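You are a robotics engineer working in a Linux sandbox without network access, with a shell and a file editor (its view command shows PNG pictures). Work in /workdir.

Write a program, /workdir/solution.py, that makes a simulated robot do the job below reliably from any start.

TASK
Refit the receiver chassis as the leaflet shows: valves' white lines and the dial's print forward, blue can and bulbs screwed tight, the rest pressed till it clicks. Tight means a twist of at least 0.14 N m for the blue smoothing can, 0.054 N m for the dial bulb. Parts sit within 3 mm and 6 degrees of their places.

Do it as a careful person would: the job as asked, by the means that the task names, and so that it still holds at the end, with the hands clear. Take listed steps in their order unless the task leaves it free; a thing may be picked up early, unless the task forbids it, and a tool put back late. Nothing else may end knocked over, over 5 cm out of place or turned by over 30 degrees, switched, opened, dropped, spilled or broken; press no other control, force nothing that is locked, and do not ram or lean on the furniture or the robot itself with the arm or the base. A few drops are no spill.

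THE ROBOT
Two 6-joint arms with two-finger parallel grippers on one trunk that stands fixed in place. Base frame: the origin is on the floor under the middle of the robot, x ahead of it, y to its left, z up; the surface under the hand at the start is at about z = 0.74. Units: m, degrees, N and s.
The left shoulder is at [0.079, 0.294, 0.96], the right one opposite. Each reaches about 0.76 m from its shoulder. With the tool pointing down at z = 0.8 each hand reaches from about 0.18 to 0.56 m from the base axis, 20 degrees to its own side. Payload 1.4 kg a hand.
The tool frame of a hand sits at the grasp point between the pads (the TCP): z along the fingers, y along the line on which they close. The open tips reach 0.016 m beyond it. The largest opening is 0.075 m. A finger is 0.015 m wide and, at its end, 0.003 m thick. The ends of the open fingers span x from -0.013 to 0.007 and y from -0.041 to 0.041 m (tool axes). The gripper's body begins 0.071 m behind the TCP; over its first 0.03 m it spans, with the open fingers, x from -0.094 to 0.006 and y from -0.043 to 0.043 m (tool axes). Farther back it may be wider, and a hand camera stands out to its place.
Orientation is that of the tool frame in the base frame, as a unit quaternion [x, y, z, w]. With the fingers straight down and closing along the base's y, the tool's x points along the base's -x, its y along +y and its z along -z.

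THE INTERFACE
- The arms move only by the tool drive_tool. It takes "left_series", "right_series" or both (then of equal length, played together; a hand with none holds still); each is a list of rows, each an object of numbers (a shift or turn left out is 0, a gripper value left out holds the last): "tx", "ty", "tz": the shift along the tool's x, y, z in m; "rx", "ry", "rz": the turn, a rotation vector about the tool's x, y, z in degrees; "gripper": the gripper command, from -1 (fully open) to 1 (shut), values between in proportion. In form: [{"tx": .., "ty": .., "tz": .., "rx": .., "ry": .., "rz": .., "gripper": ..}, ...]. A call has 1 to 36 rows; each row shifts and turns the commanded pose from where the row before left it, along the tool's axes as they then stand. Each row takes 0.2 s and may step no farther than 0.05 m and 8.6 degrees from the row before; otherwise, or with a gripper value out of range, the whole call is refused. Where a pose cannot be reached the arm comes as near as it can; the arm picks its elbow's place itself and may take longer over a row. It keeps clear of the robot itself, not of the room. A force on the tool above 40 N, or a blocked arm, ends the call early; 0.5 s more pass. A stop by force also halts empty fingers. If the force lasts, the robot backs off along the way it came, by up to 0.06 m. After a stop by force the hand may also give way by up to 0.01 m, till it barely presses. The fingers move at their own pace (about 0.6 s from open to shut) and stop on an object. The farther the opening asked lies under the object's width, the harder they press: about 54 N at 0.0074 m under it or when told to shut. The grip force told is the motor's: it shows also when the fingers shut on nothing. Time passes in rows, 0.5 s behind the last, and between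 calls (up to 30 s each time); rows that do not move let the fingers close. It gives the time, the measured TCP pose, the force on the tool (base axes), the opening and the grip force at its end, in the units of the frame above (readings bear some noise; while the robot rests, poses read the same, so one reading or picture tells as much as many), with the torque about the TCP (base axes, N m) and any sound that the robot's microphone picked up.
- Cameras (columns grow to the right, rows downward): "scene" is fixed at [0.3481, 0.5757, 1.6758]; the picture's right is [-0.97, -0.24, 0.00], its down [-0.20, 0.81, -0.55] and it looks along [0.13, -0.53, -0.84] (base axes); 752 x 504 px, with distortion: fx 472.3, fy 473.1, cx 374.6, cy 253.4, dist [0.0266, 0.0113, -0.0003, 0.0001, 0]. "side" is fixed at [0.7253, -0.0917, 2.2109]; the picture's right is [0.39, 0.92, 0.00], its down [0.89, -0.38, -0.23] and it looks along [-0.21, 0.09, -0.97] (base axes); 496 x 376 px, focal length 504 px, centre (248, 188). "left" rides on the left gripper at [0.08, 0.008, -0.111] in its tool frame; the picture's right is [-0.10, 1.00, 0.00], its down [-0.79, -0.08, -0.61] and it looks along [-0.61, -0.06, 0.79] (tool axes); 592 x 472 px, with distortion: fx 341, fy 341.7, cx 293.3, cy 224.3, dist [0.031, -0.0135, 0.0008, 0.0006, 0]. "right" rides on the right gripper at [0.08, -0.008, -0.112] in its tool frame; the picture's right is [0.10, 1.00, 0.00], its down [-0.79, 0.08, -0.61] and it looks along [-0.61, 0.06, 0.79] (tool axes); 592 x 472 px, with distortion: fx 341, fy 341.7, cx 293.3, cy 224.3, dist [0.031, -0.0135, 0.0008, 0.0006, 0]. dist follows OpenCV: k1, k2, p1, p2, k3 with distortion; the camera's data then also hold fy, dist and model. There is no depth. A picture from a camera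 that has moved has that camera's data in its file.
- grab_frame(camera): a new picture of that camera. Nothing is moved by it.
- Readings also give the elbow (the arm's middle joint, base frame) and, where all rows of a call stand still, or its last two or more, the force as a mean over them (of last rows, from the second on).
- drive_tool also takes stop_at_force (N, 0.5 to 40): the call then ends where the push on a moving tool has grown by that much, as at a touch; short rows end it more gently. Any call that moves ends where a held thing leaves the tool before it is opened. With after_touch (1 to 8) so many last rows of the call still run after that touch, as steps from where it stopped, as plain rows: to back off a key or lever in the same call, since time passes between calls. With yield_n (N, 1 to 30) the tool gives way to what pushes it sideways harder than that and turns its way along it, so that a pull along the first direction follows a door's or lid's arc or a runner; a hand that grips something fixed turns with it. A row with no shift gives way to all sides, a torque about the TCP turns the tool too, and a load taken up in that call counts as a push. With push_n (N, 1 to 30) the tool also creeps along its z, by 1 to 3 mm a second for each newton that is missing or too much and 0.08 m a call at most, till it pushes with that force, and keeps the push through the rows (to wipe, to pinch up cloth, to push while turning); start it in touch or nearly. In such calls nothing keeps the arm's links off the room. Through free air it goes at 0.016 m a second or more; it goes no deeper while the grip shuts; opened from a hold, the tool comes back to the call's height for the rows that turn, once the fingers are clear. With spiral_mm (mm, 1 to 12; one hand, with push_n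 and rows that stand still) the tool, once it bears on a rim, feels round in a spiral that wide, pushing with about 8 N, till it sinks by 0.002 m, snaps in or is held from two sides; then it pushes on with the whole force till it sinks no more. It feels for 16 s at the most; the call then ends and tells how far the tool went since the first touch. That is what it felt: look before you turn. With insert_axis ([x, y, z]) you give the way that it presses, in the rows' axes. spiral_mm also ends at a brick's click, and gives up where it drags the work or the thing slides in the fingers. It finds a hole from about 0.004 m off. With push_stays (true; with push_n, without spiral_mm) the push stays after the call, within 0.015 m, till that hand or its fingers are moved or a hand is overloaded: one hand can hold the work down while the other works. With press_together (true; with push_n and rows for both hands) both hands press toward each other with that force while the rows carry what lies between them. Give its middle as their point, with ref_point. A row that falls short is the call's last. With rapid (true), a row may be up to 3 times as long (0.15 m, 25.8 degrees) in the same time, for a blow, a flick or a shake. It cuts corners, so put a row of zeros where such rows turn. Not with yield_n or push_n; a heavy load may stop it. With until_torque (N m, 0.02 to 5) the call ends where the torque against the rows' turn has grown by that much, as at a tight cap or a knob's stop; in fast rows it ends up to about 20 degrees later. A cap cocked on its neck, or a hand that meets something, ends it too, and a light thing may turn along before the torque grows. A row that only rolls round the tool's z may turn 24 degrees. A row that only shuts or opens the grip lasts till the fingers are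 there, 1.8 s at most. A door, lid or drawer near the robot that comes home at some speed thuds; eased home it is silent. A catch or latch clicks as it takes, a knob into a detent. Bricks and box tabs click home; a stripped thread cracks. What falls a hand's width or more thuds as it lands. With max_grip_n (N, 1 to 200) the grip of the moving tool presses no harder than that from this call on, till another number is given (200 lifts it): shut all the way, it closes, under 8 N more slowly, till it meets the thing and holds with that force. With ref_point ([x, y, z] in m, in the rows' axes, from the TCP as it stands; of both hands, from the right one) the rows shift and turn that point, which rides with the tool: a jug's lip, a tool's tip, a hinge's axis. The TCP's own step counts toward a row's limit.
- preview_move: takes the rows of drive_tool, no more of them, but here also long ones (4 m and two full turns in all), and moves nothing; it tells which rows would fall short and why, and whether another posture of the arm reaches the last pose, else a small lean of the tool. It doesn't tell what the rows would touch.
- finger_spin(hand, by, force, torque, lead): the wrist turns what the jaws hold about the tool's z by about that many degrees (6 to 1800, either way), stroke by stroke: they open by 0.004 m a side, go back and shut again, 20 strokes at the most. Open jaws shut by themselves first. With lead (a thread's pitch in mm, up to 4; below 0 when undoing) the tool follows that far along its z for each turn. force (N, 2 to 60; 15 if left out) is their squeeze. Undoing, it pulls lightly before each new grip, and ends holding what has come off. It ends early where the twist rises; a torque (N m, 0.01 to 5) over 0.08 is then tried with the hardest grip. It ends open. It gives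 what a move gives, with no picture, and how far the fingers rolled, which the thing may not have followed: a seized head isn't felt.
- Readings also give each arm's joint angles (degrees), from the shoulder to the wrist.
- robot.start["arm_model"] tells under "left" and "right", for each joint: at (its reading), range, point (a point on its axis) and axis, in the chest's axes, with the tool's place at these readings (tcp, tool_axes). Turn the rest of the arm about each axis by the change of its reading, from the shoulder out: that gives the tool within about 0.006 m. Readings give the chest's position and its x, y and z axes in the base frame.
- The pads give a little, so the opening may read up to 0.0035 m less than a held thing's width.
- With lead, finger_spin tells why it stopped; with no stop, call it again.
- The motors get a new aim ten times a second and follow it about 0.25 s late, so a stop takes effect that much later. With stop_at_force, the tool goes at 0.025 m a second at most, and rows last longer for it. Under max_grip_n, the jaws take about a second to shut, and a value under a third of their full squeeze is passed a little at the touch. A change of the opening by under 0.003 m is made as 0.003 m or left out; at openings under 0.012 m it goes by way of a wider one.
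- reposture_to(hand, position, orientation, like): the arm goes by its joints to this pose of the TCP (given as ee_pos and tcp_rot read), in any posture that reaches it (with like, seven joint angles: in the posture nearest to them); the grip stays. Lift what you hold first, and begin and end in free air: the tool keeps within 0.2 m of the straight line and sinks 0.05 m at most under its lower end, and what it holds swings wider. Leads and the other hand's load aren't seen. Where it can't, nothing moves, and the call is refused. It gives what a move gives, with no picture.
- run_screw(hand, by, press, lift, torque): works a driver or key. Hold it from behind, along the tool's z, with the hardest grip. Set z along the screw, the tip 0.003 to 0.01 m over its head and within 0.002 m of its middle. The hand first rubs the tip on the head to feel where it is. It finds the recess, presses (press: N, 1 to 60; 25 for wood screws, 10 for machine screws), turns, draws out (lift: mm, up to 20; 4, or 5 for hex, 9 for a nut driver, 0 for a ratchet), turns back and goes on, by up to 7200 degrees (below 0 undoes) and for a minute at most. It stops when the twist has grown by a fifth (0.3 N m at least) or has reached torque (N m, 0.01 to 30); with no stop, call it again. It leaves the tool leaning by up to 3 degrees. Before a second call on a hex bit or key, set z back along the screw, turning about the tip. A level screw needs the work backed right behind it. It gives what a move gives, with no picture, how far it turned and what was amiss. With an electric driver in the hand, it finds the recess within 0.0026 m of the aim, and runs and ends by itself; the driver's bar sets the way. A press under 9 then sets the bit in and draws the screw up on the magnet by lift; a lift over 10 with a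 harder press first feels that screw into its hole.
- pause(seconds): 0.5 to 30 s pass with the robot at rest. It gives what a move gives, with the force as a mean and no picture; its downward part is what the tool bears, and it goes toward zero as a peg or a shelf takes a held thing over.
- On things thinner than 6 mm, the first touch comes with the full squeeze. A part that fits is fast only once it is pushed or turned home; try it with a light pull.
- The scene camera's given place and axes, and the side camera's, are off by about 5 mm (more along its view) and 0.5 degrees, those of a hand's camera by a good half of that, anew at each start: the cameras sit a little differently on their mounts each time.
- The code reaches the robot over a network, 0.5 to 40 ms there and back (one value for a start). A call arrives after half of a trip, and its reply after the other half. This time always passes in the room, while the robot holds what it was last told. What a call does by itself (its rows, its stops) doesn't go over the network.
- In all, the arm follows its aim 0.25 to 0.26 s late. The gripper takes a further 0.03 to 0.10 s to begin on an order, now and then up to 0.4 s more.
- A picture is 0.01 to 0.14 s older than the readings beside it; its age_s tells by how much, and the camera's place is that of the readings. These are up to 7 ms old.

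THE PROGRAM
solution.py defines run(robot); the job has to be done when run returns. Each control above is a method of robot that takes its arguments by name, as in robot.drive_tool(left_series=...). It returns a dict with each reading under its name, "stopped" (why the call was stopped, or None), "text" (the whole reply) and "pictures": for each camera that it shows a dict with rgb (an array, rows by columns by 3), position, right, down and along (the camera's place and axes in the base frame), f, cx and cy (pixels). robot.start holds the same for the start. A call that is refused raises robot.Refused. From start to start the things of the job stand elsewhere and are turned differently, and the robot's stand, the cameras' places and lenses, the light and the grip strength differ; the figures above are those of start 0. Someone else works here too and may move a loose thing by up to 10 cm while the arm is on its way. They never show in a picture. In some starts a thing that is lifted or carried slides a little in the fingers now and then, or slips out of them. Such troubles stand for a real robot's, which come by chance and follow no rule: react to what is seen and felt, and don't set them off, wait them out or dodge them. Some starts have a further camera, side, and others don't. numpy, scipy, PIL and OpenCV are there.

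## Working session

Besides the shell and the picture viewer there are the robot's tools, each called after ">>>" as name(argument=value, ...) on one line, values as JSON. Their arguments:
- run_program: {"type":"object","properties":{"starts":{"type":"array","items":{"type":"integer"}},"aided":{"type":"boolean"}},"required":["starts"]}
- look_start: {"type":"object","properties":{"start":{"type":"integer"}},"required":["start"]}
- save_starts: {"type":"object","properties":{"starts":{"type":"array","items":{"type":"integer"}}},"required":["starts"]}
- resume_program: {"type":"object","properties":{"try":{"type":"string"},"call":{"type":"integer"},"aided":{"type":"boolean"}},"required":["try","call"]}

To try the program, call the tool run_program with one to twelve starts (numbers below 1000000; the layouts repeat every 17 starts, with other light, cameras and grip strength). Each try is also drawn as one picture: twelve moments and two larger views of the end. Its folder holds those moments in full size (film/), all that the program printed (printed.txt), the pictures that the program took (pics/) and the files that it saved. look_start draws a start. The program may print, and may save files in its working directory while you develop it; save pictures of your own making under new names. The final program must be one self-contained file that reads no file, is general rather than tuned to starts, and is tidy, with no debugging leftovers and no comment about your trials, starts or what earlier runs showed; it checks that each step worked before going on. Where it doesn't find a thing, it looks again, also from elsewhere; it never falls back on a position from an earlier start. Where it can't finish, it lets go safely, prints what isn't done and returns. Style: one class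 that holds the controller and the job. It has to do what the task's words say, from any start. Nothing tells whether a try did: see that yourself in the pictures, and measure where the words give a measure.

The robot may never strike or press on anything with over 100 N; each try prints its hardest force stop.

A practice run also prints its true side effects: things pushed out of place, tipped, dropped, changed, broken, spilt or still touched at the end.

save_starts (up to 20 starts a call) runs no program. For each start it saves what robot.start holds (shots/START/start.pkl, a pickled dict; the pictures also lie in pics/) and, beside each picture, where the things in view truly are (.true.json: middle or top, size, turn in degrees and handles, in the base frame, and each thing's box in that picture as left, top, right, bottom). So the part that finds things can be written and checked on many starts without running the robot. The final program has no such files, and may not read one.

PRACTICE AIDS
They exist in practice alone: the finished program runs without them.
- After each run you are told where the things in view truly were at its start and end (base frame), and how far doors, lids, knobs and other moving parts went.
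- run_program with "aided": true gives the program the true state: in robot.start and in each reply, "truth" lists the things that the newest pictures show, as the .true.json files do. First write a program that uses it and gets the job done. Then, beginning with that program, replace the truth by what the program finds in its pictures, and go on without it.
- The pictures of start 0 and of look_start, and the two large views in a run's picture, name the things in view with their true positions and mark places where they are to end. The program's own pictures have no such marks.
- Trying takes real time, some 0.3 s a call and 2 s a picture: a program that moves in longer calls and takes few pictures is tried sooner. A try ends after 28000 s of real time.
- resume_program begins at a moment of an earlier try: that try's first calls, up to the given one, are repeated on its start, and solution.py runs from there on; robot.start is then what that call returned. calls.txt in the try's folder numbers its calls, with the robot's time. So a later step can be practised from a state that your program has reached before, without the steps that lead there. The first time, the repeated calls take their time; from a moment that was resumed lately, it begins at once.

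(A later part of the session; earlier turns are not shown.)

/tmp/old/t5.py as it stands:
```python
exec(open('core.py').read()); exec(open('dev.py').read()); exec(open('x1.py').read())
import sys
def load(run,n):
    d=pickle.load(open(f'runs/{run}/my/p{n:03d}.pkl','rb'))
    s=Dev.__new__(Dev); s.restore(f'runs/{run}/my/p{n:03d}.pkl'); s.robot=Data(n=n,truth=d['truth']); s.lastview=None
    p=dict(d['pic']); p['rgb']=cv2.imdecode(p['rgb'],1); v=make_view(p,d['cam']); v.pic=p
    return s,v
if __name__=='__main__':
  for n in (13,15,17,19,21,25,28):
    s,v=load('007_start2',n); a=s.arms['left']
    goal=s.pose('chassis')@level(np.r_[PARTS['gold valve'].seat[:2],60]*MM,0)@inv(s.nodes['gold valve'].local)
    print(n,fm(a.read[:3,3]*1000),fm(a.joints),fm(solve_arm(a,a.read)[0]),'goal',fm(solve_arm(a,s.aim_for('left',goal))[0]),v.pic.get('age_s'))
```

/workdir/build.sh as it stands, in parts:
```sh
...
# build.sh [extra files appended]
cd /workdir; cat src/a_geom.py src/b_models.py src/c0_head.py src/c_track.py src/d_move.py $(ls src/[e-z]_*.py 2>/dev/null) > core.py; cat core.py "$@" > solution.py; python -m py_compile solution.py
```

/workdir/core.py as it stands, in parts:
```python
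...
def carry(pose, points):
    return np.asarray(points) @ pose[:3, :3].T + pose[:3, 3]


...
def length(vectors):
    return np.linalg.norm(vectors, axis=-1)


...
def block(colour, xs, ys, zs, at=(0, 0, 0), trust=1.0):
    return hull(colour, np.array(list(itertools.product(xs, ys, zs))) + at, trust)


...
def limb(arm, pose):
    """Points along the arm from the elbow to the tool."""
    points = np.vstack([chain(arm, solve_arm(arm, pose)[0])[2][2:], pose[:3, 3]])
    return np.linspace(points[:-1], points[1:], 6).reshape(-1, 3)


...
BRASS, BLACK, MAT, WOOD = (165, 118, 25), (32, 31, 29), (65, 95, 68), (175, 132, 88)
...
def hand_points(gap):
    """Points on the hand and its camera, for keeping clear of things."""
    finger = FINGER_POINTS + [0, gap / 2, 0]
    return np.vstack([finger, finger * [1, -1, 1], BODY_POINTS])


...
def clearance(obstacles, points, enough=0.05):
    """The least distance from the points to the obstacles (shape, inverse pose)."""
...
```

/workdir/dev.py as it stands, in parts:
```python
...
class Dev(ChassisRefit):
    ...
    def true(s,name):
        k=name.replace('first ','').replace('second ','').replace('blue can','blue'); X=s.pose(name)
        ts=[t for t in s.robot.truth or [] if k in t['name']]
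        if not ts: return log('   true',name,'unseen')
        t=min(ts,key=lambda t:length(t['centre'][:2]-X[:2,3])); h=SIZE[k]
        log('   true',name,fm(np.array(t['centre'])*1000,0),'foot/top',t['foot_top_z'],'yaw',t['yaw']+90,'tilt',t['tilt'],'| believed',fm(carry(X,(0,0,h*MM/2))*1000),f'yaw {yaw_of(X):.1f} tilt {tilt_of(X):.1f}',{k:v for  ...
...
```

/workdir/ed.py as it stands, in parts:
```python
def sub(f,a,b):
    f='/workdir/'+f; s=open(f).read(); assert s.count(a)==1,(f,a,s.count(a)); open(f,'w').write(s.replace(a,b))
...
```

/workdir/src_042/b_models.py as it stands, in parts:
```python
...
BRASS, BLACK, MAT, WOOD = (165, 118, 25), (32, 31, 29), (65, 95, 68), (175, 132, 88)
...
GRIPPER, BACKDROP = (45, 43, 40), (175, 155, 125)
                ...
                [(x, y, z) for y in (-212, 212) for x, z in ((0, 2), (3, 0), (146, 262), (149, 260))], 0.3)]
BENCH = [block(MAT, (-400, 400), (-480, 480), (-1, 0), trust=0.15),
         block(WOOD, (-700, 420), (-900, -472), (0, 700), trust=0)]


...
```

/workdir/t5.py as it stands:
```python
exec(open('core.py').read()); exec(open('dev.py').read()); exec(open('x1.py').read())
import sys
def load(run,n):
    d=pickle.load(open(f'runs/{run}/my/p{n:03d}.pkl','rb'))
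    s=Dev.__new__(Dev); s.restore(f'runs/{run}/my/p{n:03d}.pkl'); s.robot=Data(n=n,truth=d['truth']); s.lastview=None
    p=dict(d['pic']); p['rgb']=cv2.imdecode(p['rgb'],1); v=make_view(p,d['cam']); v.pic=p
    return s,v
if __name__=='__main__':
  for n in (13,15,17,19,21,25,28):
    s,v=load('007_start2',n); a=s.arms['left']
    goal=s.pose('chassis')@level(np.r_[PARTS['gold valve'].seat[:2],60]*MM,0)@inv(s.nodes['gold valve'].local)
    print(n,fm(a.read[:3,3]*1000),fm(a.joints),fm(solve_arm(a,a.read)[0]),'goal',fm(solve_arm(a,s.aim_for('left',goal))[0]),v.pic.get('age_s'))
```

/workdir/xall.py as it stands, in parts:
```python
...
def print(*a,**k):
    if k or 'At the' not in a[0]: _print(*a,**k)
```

```bash
cd /workdir && cat src/a_geom.py
```

```text
"""Refit a valve receiver's chassis with two soft-jointed arms.

Simple solid models of the things are fitted to the edges in the pictures. One
Kalman filter turns these fits into the places of the things, of the parts in
the fingers and of the hands themselves, whose readings are off. The parts are
then fitted in the leaflet's order: each is lined up by sight, set in lightly,
and pressed till it is heard to click or turned till the twist has grown.
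"""

import itertools
from collections import Counter
from contextlib import suppress
from functools import partial
from types import SimpleNamespace as Data

import cv2
import numpy as np
from scipy.spatial import ConvexHull
from scipy.spatial.distance import cdist
from scipy.spatial.transform import Rotation

MM = 0.001
DEG = np.pi / 180
UP = np.array([0.0, 0.0, 1.0])
HANDS = ("left", "right")


# ---------------------------------------------------------------- rigid frames

def rot(vector):
    return cv2.Rodrigues(np.asarray(vector, float))[0]


def rotvec(matrix):
    return Rotation.from_matrix(matrix).as_rotvec()


def frame(rotation=None, origin=(0, 0, 0)):
    out = np.eye(4)
    if rotation is not None:
        out[:3, :3] = rotation
    out[:3, 3] = origin
    return out


def level(origin, yaw=0.0):
    """An upright frame, turned by yaw degrees."""
    return frame(rot(UP * yaw * DEG), origin)


def inv(pose):
    return frame(pose[:3, :3].T, -pose[:3, :3].T @ pose[:3, 3])


def carry(pose, points):
    return np.asarray(points) @ pose[:3, :3].T + pose[:3, 3]


def nudge(six):
    """The frame of a shift and a rotation vector."""
    return frame(rot(six[3:]), six[:3])


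def as_six(pose):
    return np.r_[pose[:3, 3], rotvec(pose[:3, :3])]


def adjoint(pose):
    """Turns a small nudge of this frame into the same motion in the room's axes."""
    turn = pose[:3, :3]
    return np.block([[turn, np.cross(pose[:3, 3], turn.T).T], [0 * turn, turn]])


def shifted(pose, by):
    return frame(pose[:3, :3], pose[:3, 3] + by)


def apart(first, second):
    """How far two frames are from each other: millimetres and degrees."""
    six = as_six(inv(first) @ second)
    return length(six[:3]) / MM, length(six[3:]) / DEG


def heading_of(vector):
    return np.arctan2(vector[1], vector[0]) / DEG


def yaw_of(pose):
    return heading_of(pose[:, 0])


def tilt_of(pose):
    return np.arccos(np.clip(pose[2, 2], -1, 1)) / DEG


def wrap(degrees):
    return (degrees + 180) % 360 - 180


def length(vectors):
    return np.linalg.norm(vectors, axis=-1)


def lattice(reaches, step):
    """Shifts, step mm apart, out to so many mm along each axis."""
    return np.array(list(itertools.product(*(np.arange(-(r // step), r // step + 1) for r in reaches)))) * step * MM


def unit(vectors):
    return vectors / (length(vectors)[..., None] + 1e-12)


# ---------------------------------------------------------------- solids
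# A shape is a list of solids. Each solid carries points along its edges, one
# row each: place, tangent, the two faces' normals, crease flag, edge length.

def edge_rows(points, tangents, first, second, crease, step):
    columns = [np.broadcast_to(c, points.shape) for c in (points, tangents, first, second)]
    return np.hstack(columns + [np.tile([float(crease), step], (len(points), 1))])


def lathe(colour, profile, at=(0, 0, 0), trust=1.0, shiny=False):
    """An upright turned solid. The profile (mm) runs (radius, height) from the
    bottom up the outside; a third entry changes the colour from there on. A
    shiny solid may look lighter or darker than what lies behind it."""
    at = np.array(at) * MM
    rz = np.array([p[:2] for p in profile], float) * MM
    colours = []
    for point in profile[:-1]:
        colour = point[2] if len(point) > 2 else colour
        colours.append(colour)
    run = np.diff(rz, axis=0)
    normal = unit(run[:, ::-1] * [1, -1])
    rows = []
    for i, (radius, height) in enumerate(rz):
        if radius < 0.5 * MM:
            continue
        a, b = max(i - 1, 0), min(i, len(run) - 1)
        count = int(2 * np.pi * radius / MM) + 4
        angle = np.arange(count) * 2 * np.pi / count
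        out = np.c_[np.cos(angle), np.sin(angle), 0 * angle]
        crease = a == b or normal[a] @ normal[b] < 0.55 or colours[a] != colours[b]
        rows.append(edge_rows(at + out * radius + UP * height, np.cross(UP, out),
                              out * normal[a, 0] + UP * normal[a, 1],
                              out * normal[b, 0] + UP * normal[b, 1],
                              crease, 2 * np.pi * radius / count))
    middle = (rz[:, 1].min() + rz[:, 1].max()) / 2
    return Data(planes=None, at=at, rz=rz[:-1], run=run, normal=normal, trust=trust, shiny=shiny,
                colours=np.array(colours, float), edges=np.vstack(rows),
                centre=at + UP * middle, reach=length(rz - [0, middle]).max())


def hull(colour, corners, trust=1.0):
    """The convex solid over the corners (mm)."""
    corners = np.array(list(corners), float) * MM
    mesh = ConvexHull(corners)
    rows = []
    for a, neighbours in enumerate(mesh.neighbors):
        for k, b in enumerate(neighbours):
            first, second = mesh.equations[a, :3], mesh.equations[b, :3]
            if b < a or first @ second > 0.99999:
                continue
            p, q = corners[np.sort(np.delete(mesh.simplices[a], k))]
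            count = int(length(q - p) / MM) + 1
            points = p + np.outer((np.arange(count) + 0.5) / count, q - p)
            rows.append(edge_rows(points, unit(q - p), first, second, first @ second < 0.55,
                                  length(q - p) / count))
    centre = (corners.min(0) + corners.max(0)) / 2
    return Data(planes=np.unique(mesh.equations.round(8), axis=0), trust=trust, shiny=False,
                colours=np.array([colour], float), edges=np.vstack(rows),
                centre=centre, reach=length(corners - centre).max())


def block(colour, xs, ys, zs, at=(0, 0, 0), trust=1.0):
    return hull(colour, np.array(list(itertools.product(xs, ys, zs))) + at, trust)


def hit_solid(solid, eye, rays):
    """Where unit rays meet a solid: distance, surface normal and colour."""
    if solid.planes is not None:
        normals = solid.planes[:, :3]
        slope = rays @ normals.T
        t = -(normals @ eye + solid.planes[:, 3]) / np.where(slope == 0, 1e-12, slope)
        entry = np.where(slope < 0, t, -np.inf)
        near, far = entry.max(1), np.where(slope >= 0, t, np.inf).min(1)
        return (np.where((near < far) & (near > 0), near, np.inf), normals[entry.argmax(1)],
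                np.repeat(solid.colours, len(rays), 0))
    o = eye - solid.at
    nr, nz = solid.normal.T
    dx, dy, dz = rays.T[:, :, None]
    rest = (solid.normal * solid.rz).sum(1) - nz * o[2]
    a = nr ** 2 * (dx ** 2 + dy ** 2) - (nz * dz) ** 2 + 1e-15
    b = nr ** 2 * (o[0] * dx + o[1] * dy) + rest * nz * dz
    root = np.sqrt(np.maximum(b * b - a * (nr ** 2 * (o[0] ** 2 + o[1] ** 2) - rest ** 2), 0))
    t = np.stack([(-b - root) / a, (-b + root) / a])
    r = np.hypot(o[0] + t * dx, o[1] + t * dy) - solid.rz[:, 0]
    z = o[2] + t * dz - solid.rz[:, 1]
    along = (r * solid.run[:, 0] + z * solid.run[:, 1]) / (solid.run ** 2).sum(1)
    on = (np.abs(r * nr + z * nz) < 1e-6) & (along >= 0) & (along <= 1) & (t > 0)
    t = np.where(on, t, np.inf).min(0)
    face, t = t.argmin(1), t.min(1)
    out = unit((o + np.minimum(t, 9)[:, None] * rays) * [1, 1, 0])
    return t, out * nr[face, None] + UP * nz[face, None], solid.colours[face]


def cast(scene, rays, light=UP):
    """Trace unit rays through a scene {name: (shape, pose in the camera)}: for
    each the distance, the colour in this light and the number of the thing met."""
    depth, owner = np.full(len(rays), np.inf), np.full(len(rays), -1)
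    colour = np.tile(np.array(BACKDROP, float), (len(rays), 1))
    for number, (shape, pose) in enumerate(scene.values()):
        eye, local = inv(pose)[:3, 3], rays @ pose[:3, :3]
        for solid in shape:
            to = solid.centre - eye
            near = np.flatnonzero(np.maximum(local @ to, 0) ** 2 > to @ to - solid.reach ** 2)
            if len(near):
                t, normal, paint = hit_solid(solid, eye, local[near])
                front = t < depth[near]
                near = near[front]
                depth[near], owner[near] = t[front], number
                colour[near] = paint[front] * (0.72 + 0.28 * normal[front] @ (light @ pose[:3, :3]))[:, None]
    return depth, colour, owner


def contour(solid, eye):
    """The creases and silhouette of a solid that face the eye: place, tangent, length."""
    rows = solid.edges
    view = eye - rows[:, :3]
    first, second = (view * rows[:, 6:9]).sum(1) > 0, (view * rows[:, 9:12]).sum(1) > 0
    found = [rows[(first != second) | (first & (rows[:, 12] > 0))][:, [0, 1, 2, 3, 4, 5, 13]]]
    if solid.planes is None:
        o = eye - solid.at
        for (r, z), (dr, dz) in zip(solid.rz, solid.run):
            cosine = (r + dr / dz * (o[2] - z)) / np.hypot(o[0], o[1]) if dz > 1e-5 else 2
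            if abs(cosine) < 1:
                count = int(np.hypot(dr, dz) / MM) + 1
                along = (np.arange(count)[:, None] + 0.5) / count
                for angle in np.arctan2(o[1], o[0]) + np.arccos(cosine) * np.array([-1, 1]):
                    out = np.array([np.cos(angle), np.sin(angle), 0])
                    run = out * dr + UP * dz
                    found.append(np.c_[solid.at + out * r + UP * z + along * run,
                                       np.tile(np.r_[unit(run), length(run) / count], (count, 1))])
    return np.vstack(found)


# ---------------------------------------------------------------- pictures

def make_view(picture, camera):
    """A picture with its lens, its given place and its colour gradients."""
    u, _, v = np.linalg.svd(np.array([picture["right"], picture["down"], picture["along"]]).T)
    return softened(Data(image=np.asarray(picture["rgb"], np.float32), camera=camera + " camera",
                         pose=frame(u @ v, picture["position"]),
                         focal=np.float32([picture["f"], picture.get("fy", picture["f"])]),
                         centre=np.float32([picture["cx"], picture["cy"]]),
                         dist=np.float32(picture.get("dist", np.zeros(5)))), 0.7)


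def softened(view, blur):
    """The view, blurred by so many pixels, with its gradients and its grain."""
    image = cv2.GaussianBlur(view.image, (0, 0), blur)
    slope = [cv2.Sobel(image, cv2.CV_32F, *order, scale=0.125) for order in ((1, 0), (0, 1))]
    size = np.sqrt((slope[0] ** 2 + slope[1] ** 2).sum(2))
    return Data(**{**vars(view), "image": image, "slope": slope, "size": size,
                   "grain": 1.0 + 1.5 * float(np.percentile(size[::3, ::3], 35))})


def painted_out(view, points):
    """The view without the thing that these points (in the camera) outline."""
    mask = np.zeros(view.size.shape, np.uint8)
    cv2.fillConvexPoly(mask, cv2.convexHull(project(view, points).round().astype(np.int32)), 1)
    image = cv2.inpaint(view.image.astype(np.uint8), cv2.dilate(mask, np.ones((5, 5))), 3, cv2.INPAINT_TELEA)
    return softened(Data(**{**vars(view), "image": image.astype(np.float32)}), 0.1)


def project(view, points):
    depth = np.maximum(points[..., 2], 1e-3)
    x, y = np.clip(points[..., 0] / depth, -1.5, 1.5), np.clip(points[..., 1] / depth, -1.5, 1.5)
    k1, k2, p1, p2 = view.dist[:4]
    r = x * x + y * y
    k = 1 + k1 * r + k2 * r * r
    bent = [x * k + 2 * p1 * x * y + p2 * (r + 2 * x * x), y * k + p1 * (r + 2 * y * y) + 2 * p2 * x * y]
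    return np.stack(bent, -1) * view.focal + view.centre


def lens_slope(view, points):
    """How pixels move with their points: (point, 2, 3)."""
    here = project(view, points)
    return np.stack([project(view, points + step) - here for step in np.eye(3) * 1e-5], -1) / 1e-5


def rays_of(view, pixels):
    flat = ((np.asarray(pixels, float) - view.centre) / view.focal).reshape(-1, 1, 2)
    flat = cv2.undistortPoints(flat, np.eye(3), view.dist).reshape(-1, 2)
    return unit(np.c_[flat, np.ones(len(flat))])


def in_picture(view, pixels, margin=3):
    return ((pixels > margin) & (pixels < np.array(view.size.shape[::-1]) - 1 - margin)).all(-1)


def sample(image, pixels):
    return cv2.remap(image, pixels.astype(np.float32), None, cv2.INTER_LINEAR)


def expected_edges(view, scene, name, spacing):
    """The edge points of one thing that the camera should see, about spacing
    pixels apart, with their normals and the change of colour across them."""
    shape, pose = scene[name]
    eye = inv(pose)[:3, 3]
    rows = [contour(solid, eye) for solid in shape]
    solid = np.repeat(np.arange(len(shape)), [len(r) for r in rows])
    trust, rows = np.array([s.trust for s in shape])[solid], np.vstack(rows)
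    points = carry(pose, rows[:, :3])
    pixels = project(view, points)
    run = project(view, carry(pose, rows[:, :3] + rows[:, 3:6] * rows[:, 6:])) - pixels
    walked = np.cumsum(length(run) * trust * (in_picture(view, pixels) & (points[:, 2] > 0.02)))
    keep = np.flatnonzero(np.diff(walked // spacing, prepend=0))
    if not len(keep):
        return None
    pixels, normals = pixels[keep], unit(run[keep, ::-1] * [1, -1])
    sides = rays_of(view, np.r_[pixels - 0.8 * normals, pixels + 0.8 * normals])
    depth, colour, owner = (np.array(np.split(a, 2)) for a in cast(scene, sides, view.pose[2, :3]))
    own, nearer = owner == list(scene).index(name), 0.985 * length(points[keep]) - depth
    step = colour[1] - colour[0]
    shiny = np.array([s.shiny for s in shape])[solid[keep]] & (owner[0] != owner[1])
    weight = np.clip(length(step) / 70, 0.5 * shiny, 1)
    grazed = own & ~own[::-1] & (len(shape) < 6)  # a simple shape does not hide its own outline
    seen = (nearer < np.where(grazed, 0.025, 0.003)).all(0) & own.any(0) & (weight > 0.17)
    if not seen.any():
        return None
    return Data(points=rows[keep[seen], :3], pixels=pixels[seen], normals=normals[seen],
                step=unit(step[seen]), weight=weight[seen], open=((owner < 0).any(0) | shiny)[seen])


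def edge_response(view, edges, pixels, strict=False):
    """How strongly the picture changes as expected at pixels (edge, trial, 2):
    the plain gradient, and its share of all change there (at most 1)."""
    across = sum(sample(view.slope[k], pixels) * edges.normals[:, None, k, None] for k in (0, 1))
    plain = (across * edges.step[:, None]).sum(2)
    if not strict:
        plain = np.where(edges.open[:, None], length(across), plain)
    return plain, plain / (sample(view.size, pixels) + view.grain)


def match_edges(view, edges, pixels, reach):
    """Seek each edge along its normal: the offset in pixels and how sure it is."""
    offsets = np.arange(-reach - 0.5, reach + 0.6, 0.5)
    plain, share = edge_response(view, edges, pixels[:, None] + offsets[:, None] * edges.normals[:, None])
    before, here, after = plain[:, :-2], plain[:, 1:-1], plain[:, 2:]
    sure = np.where((here >= before) & (here > after) & (share[:, 1:-1] > 0.3), share[:, 1:-1], 0)
    best = (sure * np.exp(-0.5 * (offsets[1:-1] / reach) ** 2)).argmax(1)
    row = np.arange(len(best))
    low, high = plain[row, np.maximum(best - 1, 0)], plain[row, np.minimum(best + 3, len(offsets) - 1)]
    fine = np.clip(0.5 * (high - low) / np.maximum(2 * here[row, best] - low - high, 1e-6), -0.5, 0.5)
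    return offsets[best + 1] + fine, sure[row, best]


def tone(colours):
    """Two hues and a lightness, each in steps that shade and gloss hardly account for."""
    red, green, blue = np.moveaxis(np.log(colours + 20), -1, 0)
    return np.stack([(red - green) / 0.13, (blue - green) / 0.16, (red + green + blue) / 1.5], -1).astype(np.float32)


def studied(view, scene, camera):
    """The view with, for each pixel, its tone, how odd that is for the known scene, and the scene's depth."""
    rays = rays_of(view, np.argwhere(view.size >= 0)[:, ::-1])
    depth, colour, owner = cast(scene, rays)
    off = tone(view.image).reshape(-1, 3) - tone(colour)
    tint, kinds = np.median(off, 0), owner + 100 * (unit(colour) @ [1, 30, 900]).round()
    for kind in np.unique(kinds):
        off[kinds == kind] -= np.clip(np.median(off[kinds == kind], 0), tint - 1.5, tint + 1.5)
    depth = np.minimum(depth, 9)
    behind, aside, _ = carry(inv(scene["leaflet"][1]), rays * depth[:, None]).T
    pictured = (behind > -0.03) & (np.abs(aside) < 0.23)  # the leaflet shows parts, too
    odd, depth = np.float32([np.where(pictured, 0.5, length(off)), depth]).reshape(2, *view.size.shape)
    return Data(**vars(view), tones=np.dstack([tone(view.image) - tint, odd]), depth=depth, back=inv(camera))


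def likeness(view, shape, pose, shifts):
    """How well a studied view shows a thing that is not in the known scene, at each shift of this pose."""
    scene, size = {"thing": (shape, view.back @ pose)}, length(np.ptp(outline_points(shape, 9), axis=0))
    middle = carry(view.back @ pose, middle_of(shape))

    def shown(points):
        points = np.float32(points)[:, None] + np.float32(shifts @ view.back[:3, :3].T)
        pixels = project(view, points)
        return pixels, sample(view.depth, pixels) > length(points) - 0.012

    rays = unit(middle + size * lattice((500, 500, 0), 40))
    opaque = [solid for solid in shape if solid.trust]
    depth, colour, owner = cast({"thing": (opaque, view.back @ pose)}, rays, view.pose[2, :3])
    edges = expected_edges(view, scene, "thing", size * view.focal[0] / length(middle) / 28)
    if edges is None:
        return np.zeros(len(shifts))
    pixels, visible = shown(rays[owner == 0] * depth[owner == 0, None])
    tones, wanted = sample(view.tones, pixels), np.float32(tone(colour[owner == 0]) * (0.7, 0.7, 1) + (0, 0, 0.3))
    alike = np.exp(-((tones[..., :3] - wanted[:, None]) ** 2).sum(2) / 5) * np.minimum(tones[..., 3] / 1.6, 1)
    inside = ((alike - 0.35) * visible).sum(0)
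    pixels, visible = shown(carry(view.back @ pose, edges.points))
    return inside / 200 + edges.weight @ ((edge_response(view, edges, pixels)[1] - 0.45) * visible) / 70


# ---------------------------------------------------------------- arms

# An arm's errors: six joint offsets, four sags (per N m), and the misalignment of its foot.
ARM_ERRORS = np.r_[np.zeros(6), np.array([0.04, 0.12, 0.3, 1.2]) * DEG, np.zeros(6)]
ARM_SPREAD = np.r_[np.array([0.7, 0.7, 1, 1.5, 1.8, 2, 0.05, 0.1, 0.3, 0.7]) * DEG, [2.5 * MM] * 3, [0.7 * DEG] * 3]
PLAY = np.array([1.5, 1.5, 1.5, 0.3, 0.3, 0.3])  # mm and degrees by which a hand strays beyond that
STIFFNESS = np.array([80, 80, 80, 10, 10, 10]) * DEG  # N m for each degree that a joint is held back
STRETCHED = 20  # the least angle asked of an elbow
WIGGLE = np.array([0.6, 0.9, -0.9, 1.2, 1.2, 1.2])  # degrees that free each joint of its friction


def make_arm(model, chest):
    """An arm's six moving joints, in the base frame."""
    real = [0, 1, 3, 4, 5, 6]
    u, _, v = np.linalg.svd(np.array(model["tool_axes"]).T)
    return Data(real=real, at=np.array(model["at"])[real], range=np.array(model["range"])[real],
                points=carry(chest, np.array(model["point"])[real]),
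                axes=unit(np.array(model["axis"])[real]) @ chest[:3, :3].T,
                tool=chest @ frame(u @ v, model["tcp"]))


def chain(arm, joints):
    """The tool's pose, and each joint's axis and a point on it."""
    pose, axes, points = np.eye(4), [], []
    for axis, point, angle in zip(arm.axes, arm.points, (joints - arm.at) * DEG):
        axes.append(pose[:3, :3] @ axis)
        points.append(carry(pose, point))
        turn = rot(axis * angle)
        pose = pose @ frame(turn, point - turn @ point)
    return pose @ arm.tool, np.array(axes), np.array(points)


def joint_terms(arm, joints):
    """Each joint's error is a fixed offset plus a sag under the weight beyond it."""
    tool, axes, points = chain(arm, joints)
    places = np.vstack([points[1:], carry(tool, (-0.044, 0, -0.09))])
    weights = 9.81 * np.triu(np.tile([0, 1.2, 0.9, 0.4, 0.4, 0.6], (6, 1)))
    lever = weights @ places - weights.sum(1)[:, None] * points
    load = lever[:, 0] * axes[:, 1] - lever[:, 1] * axes[:, 0]
    return np.hstack([np.eye(6), np.diag(load)[:, 1:5]])


def solve_arm(arm, pose):
    """The joint angles for a tool pose, and the degrees to spare (below 0: out of reach)."""
    wrist = carry(pose, (-0.044, 0, -0.1663))
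    out = wrist - arm.points[0]
    swing = np.arctan2(out[1], out[0])
    local = rot(-swing * UP) @ pose[:3, :3]
    lean, pitch = np.arcsin(np.clip(local[1, 2], -1, 1)), np.arctan2(local[0, 2], local[2, 2]) % (2 * np.pi)
    roll = yaw_of((rot((0, pitch, 0)) @ rot((-lean, 0, 0))).T @ local)
    far = np.hypot(out[0], out[1]) - 0.02 - 0.074 * np.sin(pitch)
    high = wrist[2] - arm.points[1, 2] - 0.074 * np.cos(pitch)
    upper, fore = length(np.diff(arm.points[1:4], axis=0))
    cosine = (far ** 2 + high ** 2 - upper ** 2 - fore ** 2) / (2 * upper * fore)
    bend = np.arccos(np.clip(cosine, -1, 1))
    shoulder = (np.arctan2(far, high) - np.arctan2(fore * np.sin(bend), upper + fore * np.cos(bend))) / DEG
    elbow, side = bend / DEG + 13.76, -np.sign(arm.axes[0, 2])
    joints = np.array([-side * swing / DEG, shoulder, elbow, pitch / DEG - shoulder - elbow,
                       90 + side * lean / DEG, -side * roll])
    stretch = (upper + fore - np.hypot(far, high)) / MM
    return joints, min((joints - arm.range[:, 0]).min(), (arm.range[:, 1] - joints).min(), stretch / 2)


def limb(arm, pose):
    """Points along the arm from the elbow to the tool."""
    points = np.vstack([chain(arm, solve_arm(arm, pose)[0])[2][2:], pose[:3, 3]])
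    return np.linspace(points[:-1], points[1:], 6).reshape(-1, 3)


def bent(arm, aim, by=0):
    """The pose that results when the joints are turned on from this one, within their ranges."""
    joints = np.clip(solve_arm(arm, aim)[0] + by, arm.range[:, 0] + 0.3, arm.range[:, 1] - 0.3)
    joints[2] = max(joints[2], STRETCHED)
    return chain(arm, joints)[0]


def shaken(arm, aims):
    """These poses with a wiggle of the joints that fades at the end: it lets their friction go."""
    sizes = [0.4] * (len(aims) - 1) + [1, 0.8, 0.6, 0.45, 0.3, 0.15, 0]
    return [bent(arm, aims[min(k, len(aims) - 1)], WIGGLE * size * (-1) ** (len(aims) - 1 - k))
            for k, size in enumerate(sizes)]


def loaded(arm, aim, force, point):
    """The aim that makes the soft joints, held at a pose, bear on a point with this force."""
    _, axes, points = chain(arm, solve_arm(arm, aim)[0])
    return bent(arm, aim, np.cross(axes, point - points) @ force / STIFFNESS)


def leaning(yaw, lean):
    """The tool's orientation with level jaws, leaning from straight down toward the heading yaw."""
    return rot(yaw * DEG * UP) @ rot((0, -lean * DEG, 0)) @ np.diag([-1.0, 1.0, -1.0])


def reading(reply, hand):
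    return frame(Rotation.from_quat(reply[hand + "_tcp_rot"]).as_matrix(), reply[hand + "_ee_pos"])


def other_than(hand):
    return HANDS[hand == HANDS[0]]


def fingers_of(hand):
    return [hand + " first finger", hand + " second finger"]


def straight(start, end, step, turn=7):
    """Poses on the straight way, at most step metres and turn degrees apart."""
    shift, spin = end[:3, 3] - start[:3, 3], rotvec(end[:3, :3] @ start[:3, :3].T)
    count = int(max(length(shift) / step, length(spin) / DEG / turn)) + 1
    return [frame(rot(spin * u) @ start[:3, :3], start[:3, 3] + shift * u)
            for u in np.arange(1, count + 1) / count]


def swung(arm, start, end, step, turn=7):
    """Poses on the way that turns all joints evenly."""
    first, last = solve_arm(arm, start)[0], solve_arm(arm, end)[0]
    way = [start] + [chain(arm, joints)[0] for joints in np.linspace(first, last, 120)[1:-1]] + [end]
    poses = [start]
    for here, beyond in zip(way, way[1:]):
        six = as_six(inv(poses[-1]) @ beyond)
        if length(six[:3]) > step or length(six[3:]) > turn * DEG:
            poses += straight(poses[-1], here, step, turn)
    return poses[1:] + straight(poses[-1], end, step, turn)


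def eased(arm, pose, point, spare):
    """The pose, leaning out or in about a point as far as it takes to have that much reach to spare."""
    axis, best = unit(np.cross(pose[:3, 3] - arm.points[0], UP)), (-np.inf, pose)
    for lean in sorted(np.arange(-45, 45, 0.5), key=abs):
        leant = frame(rot(axis * lean * DEG), point) @ shifted(pose, -point)
        best = max(best, (solve_arm(arm, leant)[1], leant), key=lambda tried: tried[0])
        if best[0] >= spare:
            break
    return best[1]


def raised(arm, pose, height):
    """The pose lifted to a height, leaning as the reach there demands."""
    lifted = shifted(pose, UP * (height - pose[2, 3]))
    return eased(arm, lifted, lifted[:3, 3], 3)
```

```bash
cd /workdir && cat t44.py t40.py t41.py ev.sh; python t44.py 2>&1 | tail -30
```

```text
from t5 import *
st=pickle.load(open('shots/0/start.pkl','rb'))
V=[make_view(st['pictures'][c],c) for c in ('scene','side')]
def tri(a,b):
    A=0;B=0
    for v,p in zip(V,(np.array(a)/2.4+[330,0]-.5,np.array(b)/3.2-.5)):
        d=v.pose[:3,:3]@rays_of(v,[p])[0]; M=np.eye(3)-np.outer(d,d); A=A+M; B=B+M@v.pose[:3,3]
    return np.linalg.solve(A,B)*1000
print(tri((497,303),(182,530)),tri((428,1196),(1078,180)),tri((408,1195),(1074,206)),tri((738,338),(105,300)),tri((745,700),(560,158)))
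import glob
def calls(run):
    C=[]
    with open(f'runs/{run}/my/calls.pkl','rb') as h:
        try:
            while 1: C.append(pickle.load(h))
        except EOFError: return C
def show(run,ns):
    A=pickle.load(open(glob.glob(f'runs/{run}/my/ck*.pkl')[0],'rb'))['arms']
    for c in calls(run):
        if c['n'] in ns:
            a=A[c['h']]
            for k in ('read','aim'):
                P=carry(c[k],hand_points(.04)); L=limb(a,c[k]); S=[([block(BLACK,(-70,160),(-430,430),(810,870))],np.eye(4))]
                pts=chain(a,solve_arm(a,c[k])[0])[2]; up=np.linspace(pts[1],pts[2],12)
                print(run,c['n'],k,fm(solve_arm(a,c[k])[0],0),'cam',fm(carry(c[k],(.088,0,-.121))*1000,0),'wrist',fm(pts[3]*1000,0),fm(pts[4]*1000,0),'slab hand %.0f limb %.0f'%(clearance(S,P,1)*1000,clearance(S,L,1)*1000),'upper arm %.0f %.0f'%(cdist(up,P).min()*1000,cdist(up,L[6:]).min()*1000))
show('043_start66',(122,125,128)); show('043_start64',(278,565)); show('042_start62',(133,137,139)); show('037_start39',(175,177)); show('033_start18',(1582,))
# planner coverage for cans lying at random near the tray
from t5 import *
log=lambda *a:0
import random
def setup(i,n):
    st=pickle.load(open(f'/workdir/shots/{i}/start.pkl','rb'))
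    s=Dev(Data(start=st,Refused=Exception)); s.from_truth(i); s.unread=set()
    s.add('leaflet',None,level((.745,s.pose('chassis')[1,3],.74)),LEAFLET)
    for m in PARTS:
        if m==n: break
        s.add(m,'chassis',inv(s.pose('chassis'))@s.seat(m),PARTS[m].shape)
    return s
def sample_pose(s,n,rng):
    sh=PARTS[n].shape; pts=np.vstack([outline_points(sh,3),outline_points([lathe(TIN,[(PARTS[n].width/2,z) for z in (20,30,40,50)])],3)]) if PARTS[n].width>30 and 'drum' not in n else outline_points(sh,3)
    obs=[(x if x is not BENCH else x[1:],b) for x,b in s.obstacles(but=[n])]; c=s.pose(n)[:2,3]
    while 1:
        p=np.r_[c+rng.normal(0,.08,2),.74]; yaw=rng.uniform(-180,180); X=resting(sh,p,90,yaw)
        if clearance(obs,carry(X,pts))>0.0005 and p[1]>-.46 and p[0]<.74: break
    d=rot(UP*(yaw+90)*DEG)[:,0]*.001
    for k in range(int(rng.exponential(80))):
        if clearance(obs,carry(shifted(X,d),pts))<0.0003 or X[0,3]<.25: break
        X=shifted(X,d)
    return X
if __name__=='__main__':
  for k in range(int(sys.argv[1]),int(sys.argv[2])):
    rng=np.random.default_rng(k); n=['first coil can','second coil can','blue can'][k%3]; s=setup(k%17,n)
    X=sample_pose(s,n,rng); s.add(n,None,X,PARTS[n].shape); out=[k,n[:6],fm(s.middle(n)[:2]*1000,0),'%d'%heading_of(X[:,2])]; t=time.time()
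    try:
        for _ in range(3):
            g=s.plan_fitting(n)
            if g.ease>.1: out+=['| FIT',g.hand[0],'%.2f'%g.ease]; break
            g=s.plan_changing(n); out+=['|',g.hand[0],'END' if g.spec.endwise else 'g%d'%g.spec.grip,'s%d'%g.skew if g.skew else '','%.2f'%g.ease,'t%d'%tilt_of(g.goal)]; s.nodes[n].local=g.goal
    except Trouble as e: out+=['| NO']
    print(*out,'%.0fs'%(time.time()-t),flush=True)
from t5 import *
log=lambda *a:0
for run,n,name in (('036_start37',155,sys.argv[1]),):
    s=Dev.__new__(Dev); s.restore(f'runs/{run}/my/ck{n}.pkl'); name=name or list(s.hunted)[0]; t=time.time()
    print(name,fm(s.middle(name)*1000),heading_of(s.pose(name)[:,2]),s.arms['right'].points[0], s.pose('bench')[:2,3])
    for way in ways_to_hold(PARTS[name],s.pose(name)):
        g=s.plan(name,way,'right',resting(way.shape,(.32,-.05,.74),90,90),False,.03); print(way.grip,way.endwise,g.skew,'%.2f %.2f'%(g.takeable,g.ease),'%.0fs'%(time.time()-t))
    try: g=s.plan_changing(name); print(descr(g))
    except Trouble as e: print(e)
#!/bin/bash
# ev.sh run : the events of a log
awk '/^(PLAN|INJECT|PINNED|TROUBLE|LEFT|LINE|STOP)/{print n": "$0; if($1=="PINNED")p=1; next} /^   true/&&p{print; p=0} /^[0-9]+ [0-9]+s/{n=$1;p=0}' /workdir/runs/$1/log.txt | sed -E 's/foot.top \[[^]]*\] //; s/\| believed.*//; s/^   true [a-z ]*/   T /; s/(solution\.)?(Trouble|Halted): the//; s/hand out of reach, approached as far as the arm can//; s/ skew 0 sweep 0//' | cut -c1-${2:-130}
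[ 165.95 -430.43  849.78] [164.38 436.09 846.12] [171.65 433.76 812.27] [ -69.7  -427.65  852.96] [-54.17   2.09 839.5 ]
043_start66 122 read [66 34 151 -65 154 22] cam [186 69 752] wrist [145 112 928] [180 36 924] slab hand -11 limb 45 upper arm 190 69
043_start66 122 aim [66 35 151 -64 155 23] cam [184 67 751] wrist [144 110 928] [178 33 923] slab hand -13 limb 43 upper arm 192 69
043_start66 125 read [66 35 151 -65 154 22] cam [184 70 750] wrist [145 112 926] [179 36 922] slab hand -12 limb 44 upper arm 191 69
043_start66 125 aim [67 45 148 -73 157 22] cam [184 60 720] wrist [141 105 894] [173 28 891] slab hand -27 limb 23 upper arm 197 73
043_start66 128 read [64 25 152 -51 154 29] cam [184 71 775] wrist [149 115 958] [185 40 946] slab hand 11 limb 60 upper arm 189 67
043_start66 128 aim [65 -4 143 -18 154 22] cam [187 69 903] wrist [147 111 1079] [182 35 1075] slab hand 25 limb 164 upper arm 208 79
043_start64 278 read [61 -1 153 -31 134 23] cam [174 84 858] wrist [149 139 1035] [190 66 1031] slab hand -5 limb 121 upper arm 177 66
043_start64 278 aim [63 20 159 -61 136 22] cam [167 85 788] wrist [139 144 963] [177 69 963] slab hand 6 limb 62 upper arm 166 59
043_start64 565 read [65 -26 152 10 127 33] cam [100 -139 914] wrist [117 -176 1101] [150 -104 1075] slab hand 30 limb 94 upper arm 126 67
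043_start64 565 aim [65 -26 152 10 127 33] cam [100 -138 914] wrist [117 -176 1101] [150 -103 1075] slab hand 30 limb 94 upper arm 126 67
042_start62 133 read [49 22 169 -84 98 1] cam [196 148 791] wrist [145 201 953] [198 139 968] slab hand 16 limb 75 upper arm 140 42
042_start62 133 aim [49 22 169 -84 98 1] cam [198 145 793] wrist [145 200 953] [199 138 970] slab hand 16 limb 77 upper arm 141 42
042_start62 137 read [50 32 164 -87 99 1] cam [205 136 767] wrist [157 185 931] [211 121 944] slab hand 8 limb 61 upper arm 156 51
042_start62 137 aim [50 32 164 -87 100 1] cam [207 133 769] wrist [158 184 932] [211 121 946] slab hand 10 limb 62 upper arm 156 51
042_start62 139 read [50 35 163 -90 100 1] cam [207 133 761] wrist [158 184 924] [211 120 938] slab hand 3 limb 54 upper arm 155 52
042_start62 139 aim [50 36 163 -88 100 1] cam [202 139 756] wrist [158 184 922] [212 121 932] slab hand 1 limb 52 upper arm 157 52
037_start39 175 read [-28 -53 143 65 101 31] cam [95 -253 1012] wrist [108 -326 1179] [168 -358 1130] slab hand 58 limb 75 upper arm 42 79
037_start39 175 aim [-47 -71 151 63 89 -3] cam [34 -280 973] wrist [60 -300 1147] [113 -355 1112] slab hand 45 limb 59 upper arm 6 69
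037_start39 177 read [-29 -53 143 65 101 31] cam [95 -254 1012] wrist [108 -326 1179] [167 -359 1129] slab hand 58 limb 75 upper arm 42 79
037_start39 177 aim [7 -18 139 54 89 -37] cam [156 -366 1006] wrist [239 -278 1138] [285 -272 1068] slab hand 54 limb 75 upper arm 87 83
033_start18 1582 read [-16 -32 141 43 90 -2] cam [125 324 993] wrist [186 336 1160] [252 355 1113] slab hand 102 limb 111 upper arm 42 81
033_start18 1582 aim [-18 -41 146 47 90 -2] cam [95 317 985] wrist [155 330 1151] [221 351 1104] slab hand 70 limb 80 upper arm 17 74
```

```bash
cd /workdir && cat > t45.py <<'E'
from t5 import *
import glob
def calls(run):
    C=[]
    with open(f'{run}/my/calls.pkl','rb') as h:
        try:
            while 1: C.append(pickle.load(h))
        except EOFError: return C
for run in sorted(glob.glob('runs/042*')):
    A=pickle.load(open(glob.glob(f'{run}/my/ck*.pkl')[0],'rb'))['arms']; D=[]
    for c in calls(run):
        a=A[c['h']]; up=np.linspace(a.points[1],limb(a,c['aim'])[0],12)
        S=[([block(BLACK,(-70,168),(-433,433),(795,850))],np.eye(4))]
        D.append((length(up-carry(c['aim'],a.mount[:3,3])).min()*1000,clearance(S,carry(c['aim'],hand_points(.04)),1)*1000,c['n']))
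    D=np.array(D); print(run,np.percentile(D[:,0],[0,2,5,10,20]),np.percentile(D[:,1],[0,2,5,10]))
print(A['left'].points[:2])
E
python t45.py; python - <<'E'
import cv2,numpy as np
a=cv2.imread('/workdir/shots/3/pics/000_scene.png'); b=cv2.imread('/workdir/shots/0/pics/000_side.png'); b=cv2.resize(b,None,fx=504/376,fy=504/376)
cv2.imwrite('/workdir/v/a.png',np.hstack([a,b[:504]]))
E
```

```text
runs/042_start39 [111.77 116.92 211.32 235.07 266.48] [137.03 152.72 159.27 173.52]
runs/042_start42 [110.87 116.75 234.13 259.48 286.62] [110.58 120.08 155.84 180.57]
runs/042_start44 [112.39 115.86 247.72 267.63 291.37] [103.89 129.29 150.91 171.78]
runs/042_start57 [110.75 116.62 205.94 224.87 255.75] [131.05 142.03 151.72 175.71]
runs/042_start58 [111.84 121.4  209.75 213.93 251.11] [130.78 144.35 161.45 180.88]
runs/042_start60 [107.97 112.51 200.4  228.43 259.03] [102.39 126.16 140.7  162.89]
runs/042_start62 [111.31 115.35 193.02 227.79 257.12] [-3.3  13.17 22.57 91.98]
runs/042_start63 [108.19 111.17 236.1  253.28 281.47] [116.78 133.62 148.45 173.4 ]
[[0.06 0.3  0.92]
 [0.08 0.31 0.96]]
```

View /workdir/v/a.png

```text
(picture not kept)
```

```bash
cd /workdir && diff -rq src src_042; rm -rf src_043 && cp -r src src_043 && cat > e1.py <<'E'
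from ed import *
# a. the robot's own slab and upper arm
sub('src/b_models.py','''BENCH = [block(MAT, (-400, 400), (-480, 480), (-1, 0), trust=0.15),
         block(WOOD, (-700, 420), (-900, -472), (0, 700), trust=0)]
''','''SIDE_WALL = [block(WOOD, (-700, 420), (-900, -472), (0, 700), trust=0)]
BENCH = [block(MAT, (-400, 400), (-480, 480), (-1, 0), trust=0.15), *SIDE_WALL,
         block(BACKDROP, (-400, 420), (480, 1200), (-2, -1), trust=0)]
PEDESTAL = [block(GRIPPER, (-70, 168), (-433, 433), (-165, -110), trust=0)]
''')
E
grep -n "BACKDROP\|\.open\b\|open=" src/*.py; grep -rn "cabinet" shots/*/pics/000_side.true.json | head -3; python - <<'E'
import json,glob
for i in range(17):
    T={}
    for f in glob.glob(f'/workdir/shots/{i}/pics/*.true.json'):
        for t in json.load(open(f))['things']: T[t['name']]=t
    if i==0: print(list(T))
    print(i,[(n,t['centre'],t['size']) for n,t in T.items() if t['centre'][1]>.47 or 'cab' in n])
E
```

```text
Files src/h_work.py and src_042/h_work.py differ
src/a_geom.py:210:    colour = np.tile(np.array(BACKDROP, float), (len(rays), 1))
src/a_geom.py:332:                step=unit(step[seen]), weight=weight[seen], open=((owner < 0).any(0) | shiny)[seen])
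src/a_geom.py:341:        plain = np.where(edges.open[:, None], length(across), plain)
src/b_models.py:10:GRIPPER, BACKDROP = (45, 43, 40), (175, 155, 125)
['receiver chassis', 'black dial glass', 'red valve', 'gold valve', 'grey valve', 'glass valve', 'black valve', 'cream tuning drum', 'copper coil can', 'silver valve screen', 'blue smoothing can', 'green voltage plug', 'dial bulb']
0 []
1 []
2 []
3 []
4 []
5 []
6 []
7 []
8 []
9 []
10 []
11 []
12 []
13 []
14 []
15 []
16 []
```

```bash
cd /workdir && cat t5.py; grep -n "=== \|^PLAN\|^TROUBLE\|^STOP" runs/043_start67/log.txt | awk '/fetch voltage/{p=1} p' | head -30 | cut -c1-150
```

```text
exec(open('core.py').read()); exec(open('dev.py').read()); exec(open('x1.py').read())
import sys
def load(run,n):
    d=pickle.load(open(f'runs/{run}/my/p{n:03d}.pkl','rb'))
    s=Dev.__new__(Dev); s.restore(f'runs/{run}/my/p{n:03d}.pkl'); s.robot=Data(n=n,truth=d['truth']); s.lastview=None
    p=dict(d['pic']); p['rgb']=cv2.imdecode(p['rgb'],1); v=make_view(p,d['cam']); v.pic=p
    return s,v
if __name__=='__main__':
  for n in (13,15,17,19,21,25,28):
    s,v=load('007_start2',n); a=s.arms['left']
    goal=s.pose('chassis')@level(np.r_[PARTS['gold valve'].seat[:2],60]*MM,0)@inv(s.nodes['gold valve'].local)
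    print(n,fm(a.read[:3,3]*1000),fm(a.joints),fm(solve_arm(a,a.read)[0]),'goal',fm(solve_arm(a,s.aim_for('left',goal))[0]),v.pic.get('age_s'))
992:=== fetch voltage plug (call 410)
993:PLAN voltage plug fitting right lean 5 turn 8 yaw 0.0 skew 0 sweep 0 ease 0.99
1012:=== enter voltage plug (call 420)
1017:TROUBLE <run_path>.Trouble: the voltage plug is not in the fingers
1018:=== draw_back (call 423)
1028:=== fetch voltage plug (call 429)
1029:=== hunt voltage plug (call 429)
1048:PLAN voltage plug fitting right lean -0 turn -180 yaw 120.0 skew 0 sweep 0 ease -2.00
1049:PLAN voltage plug changing right lean 100 turn -38 yaw 37.5 skew 30 sweep 0 ease 0.11 [311 -59 751] tilt 90 to 44
1073:TROUBLE <run_path>.Trouble: the fingers do not get to the voltage plug
1074:=== draw_back (call 454)
1084:=== fetch voltage plug (call 460)
1085:PLAN voltage plug fitting right lean -0 turn -180 yaw 120.0 skew 0 sweep 0 ease -2.00
1086:PLAN voltage plug changing right lean 120 turn -45 yaw 45.0 skew 0 sweep 0 ease -0.06 [311 -59 751] tilt 90 to 44
1108:TROUBLE <run_path>.Trouble: the fingers do not get to the voltage plug
1109:=== draw_back (call 472)
1119:=== fetch voltage plug (call 478)
1120:PLAN voltage plug fitting right lean -0 turn -180 yaw 120.0 skew 0 sweep 0 ease -2.00
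1121:PLAN voltage plug changing right lean 130 turn -52 yaw 52.5 skew 0 sweep 0 ease -0.06 [311 -59 751] tilt 90 to 44
1130:TROUBLE <run_path>.Trouble: the voltage plug is not where it was
1131:=== draw_back (call 482)
1141:=== fetch voltage plug (call 488)
1142:=== hunt voltage plug (call 488)
1157:PLAN voltage plug fitting right lean -0 turn -180 yaw 120.0 skew 0 sweep 0 ease -2.00
1158:PLAN voltage plug changing right lean 100 turn -38 yaw 37.5 skew 30 sweep 0 ease 0.09 [311 -59 751] tilt 90 to 44
1182:TROUBLE <run_path>.Trouble: the fingers do not get to the voltage plug
1183:=== draw_back (call 508)
1193:=== fetch voltage plug (call 514)
1194:PLAN voltage plug fitting right lean -0 turn -180 yaw 120.0 skew 0 sweep 0 ease -2.00
1195:PLAN voltage plug changing right lean 110 turn -22 yaw 22.5 skew 15 sweep 0 ease -0.04 [311 -59 751] tilt 90 to 44
```

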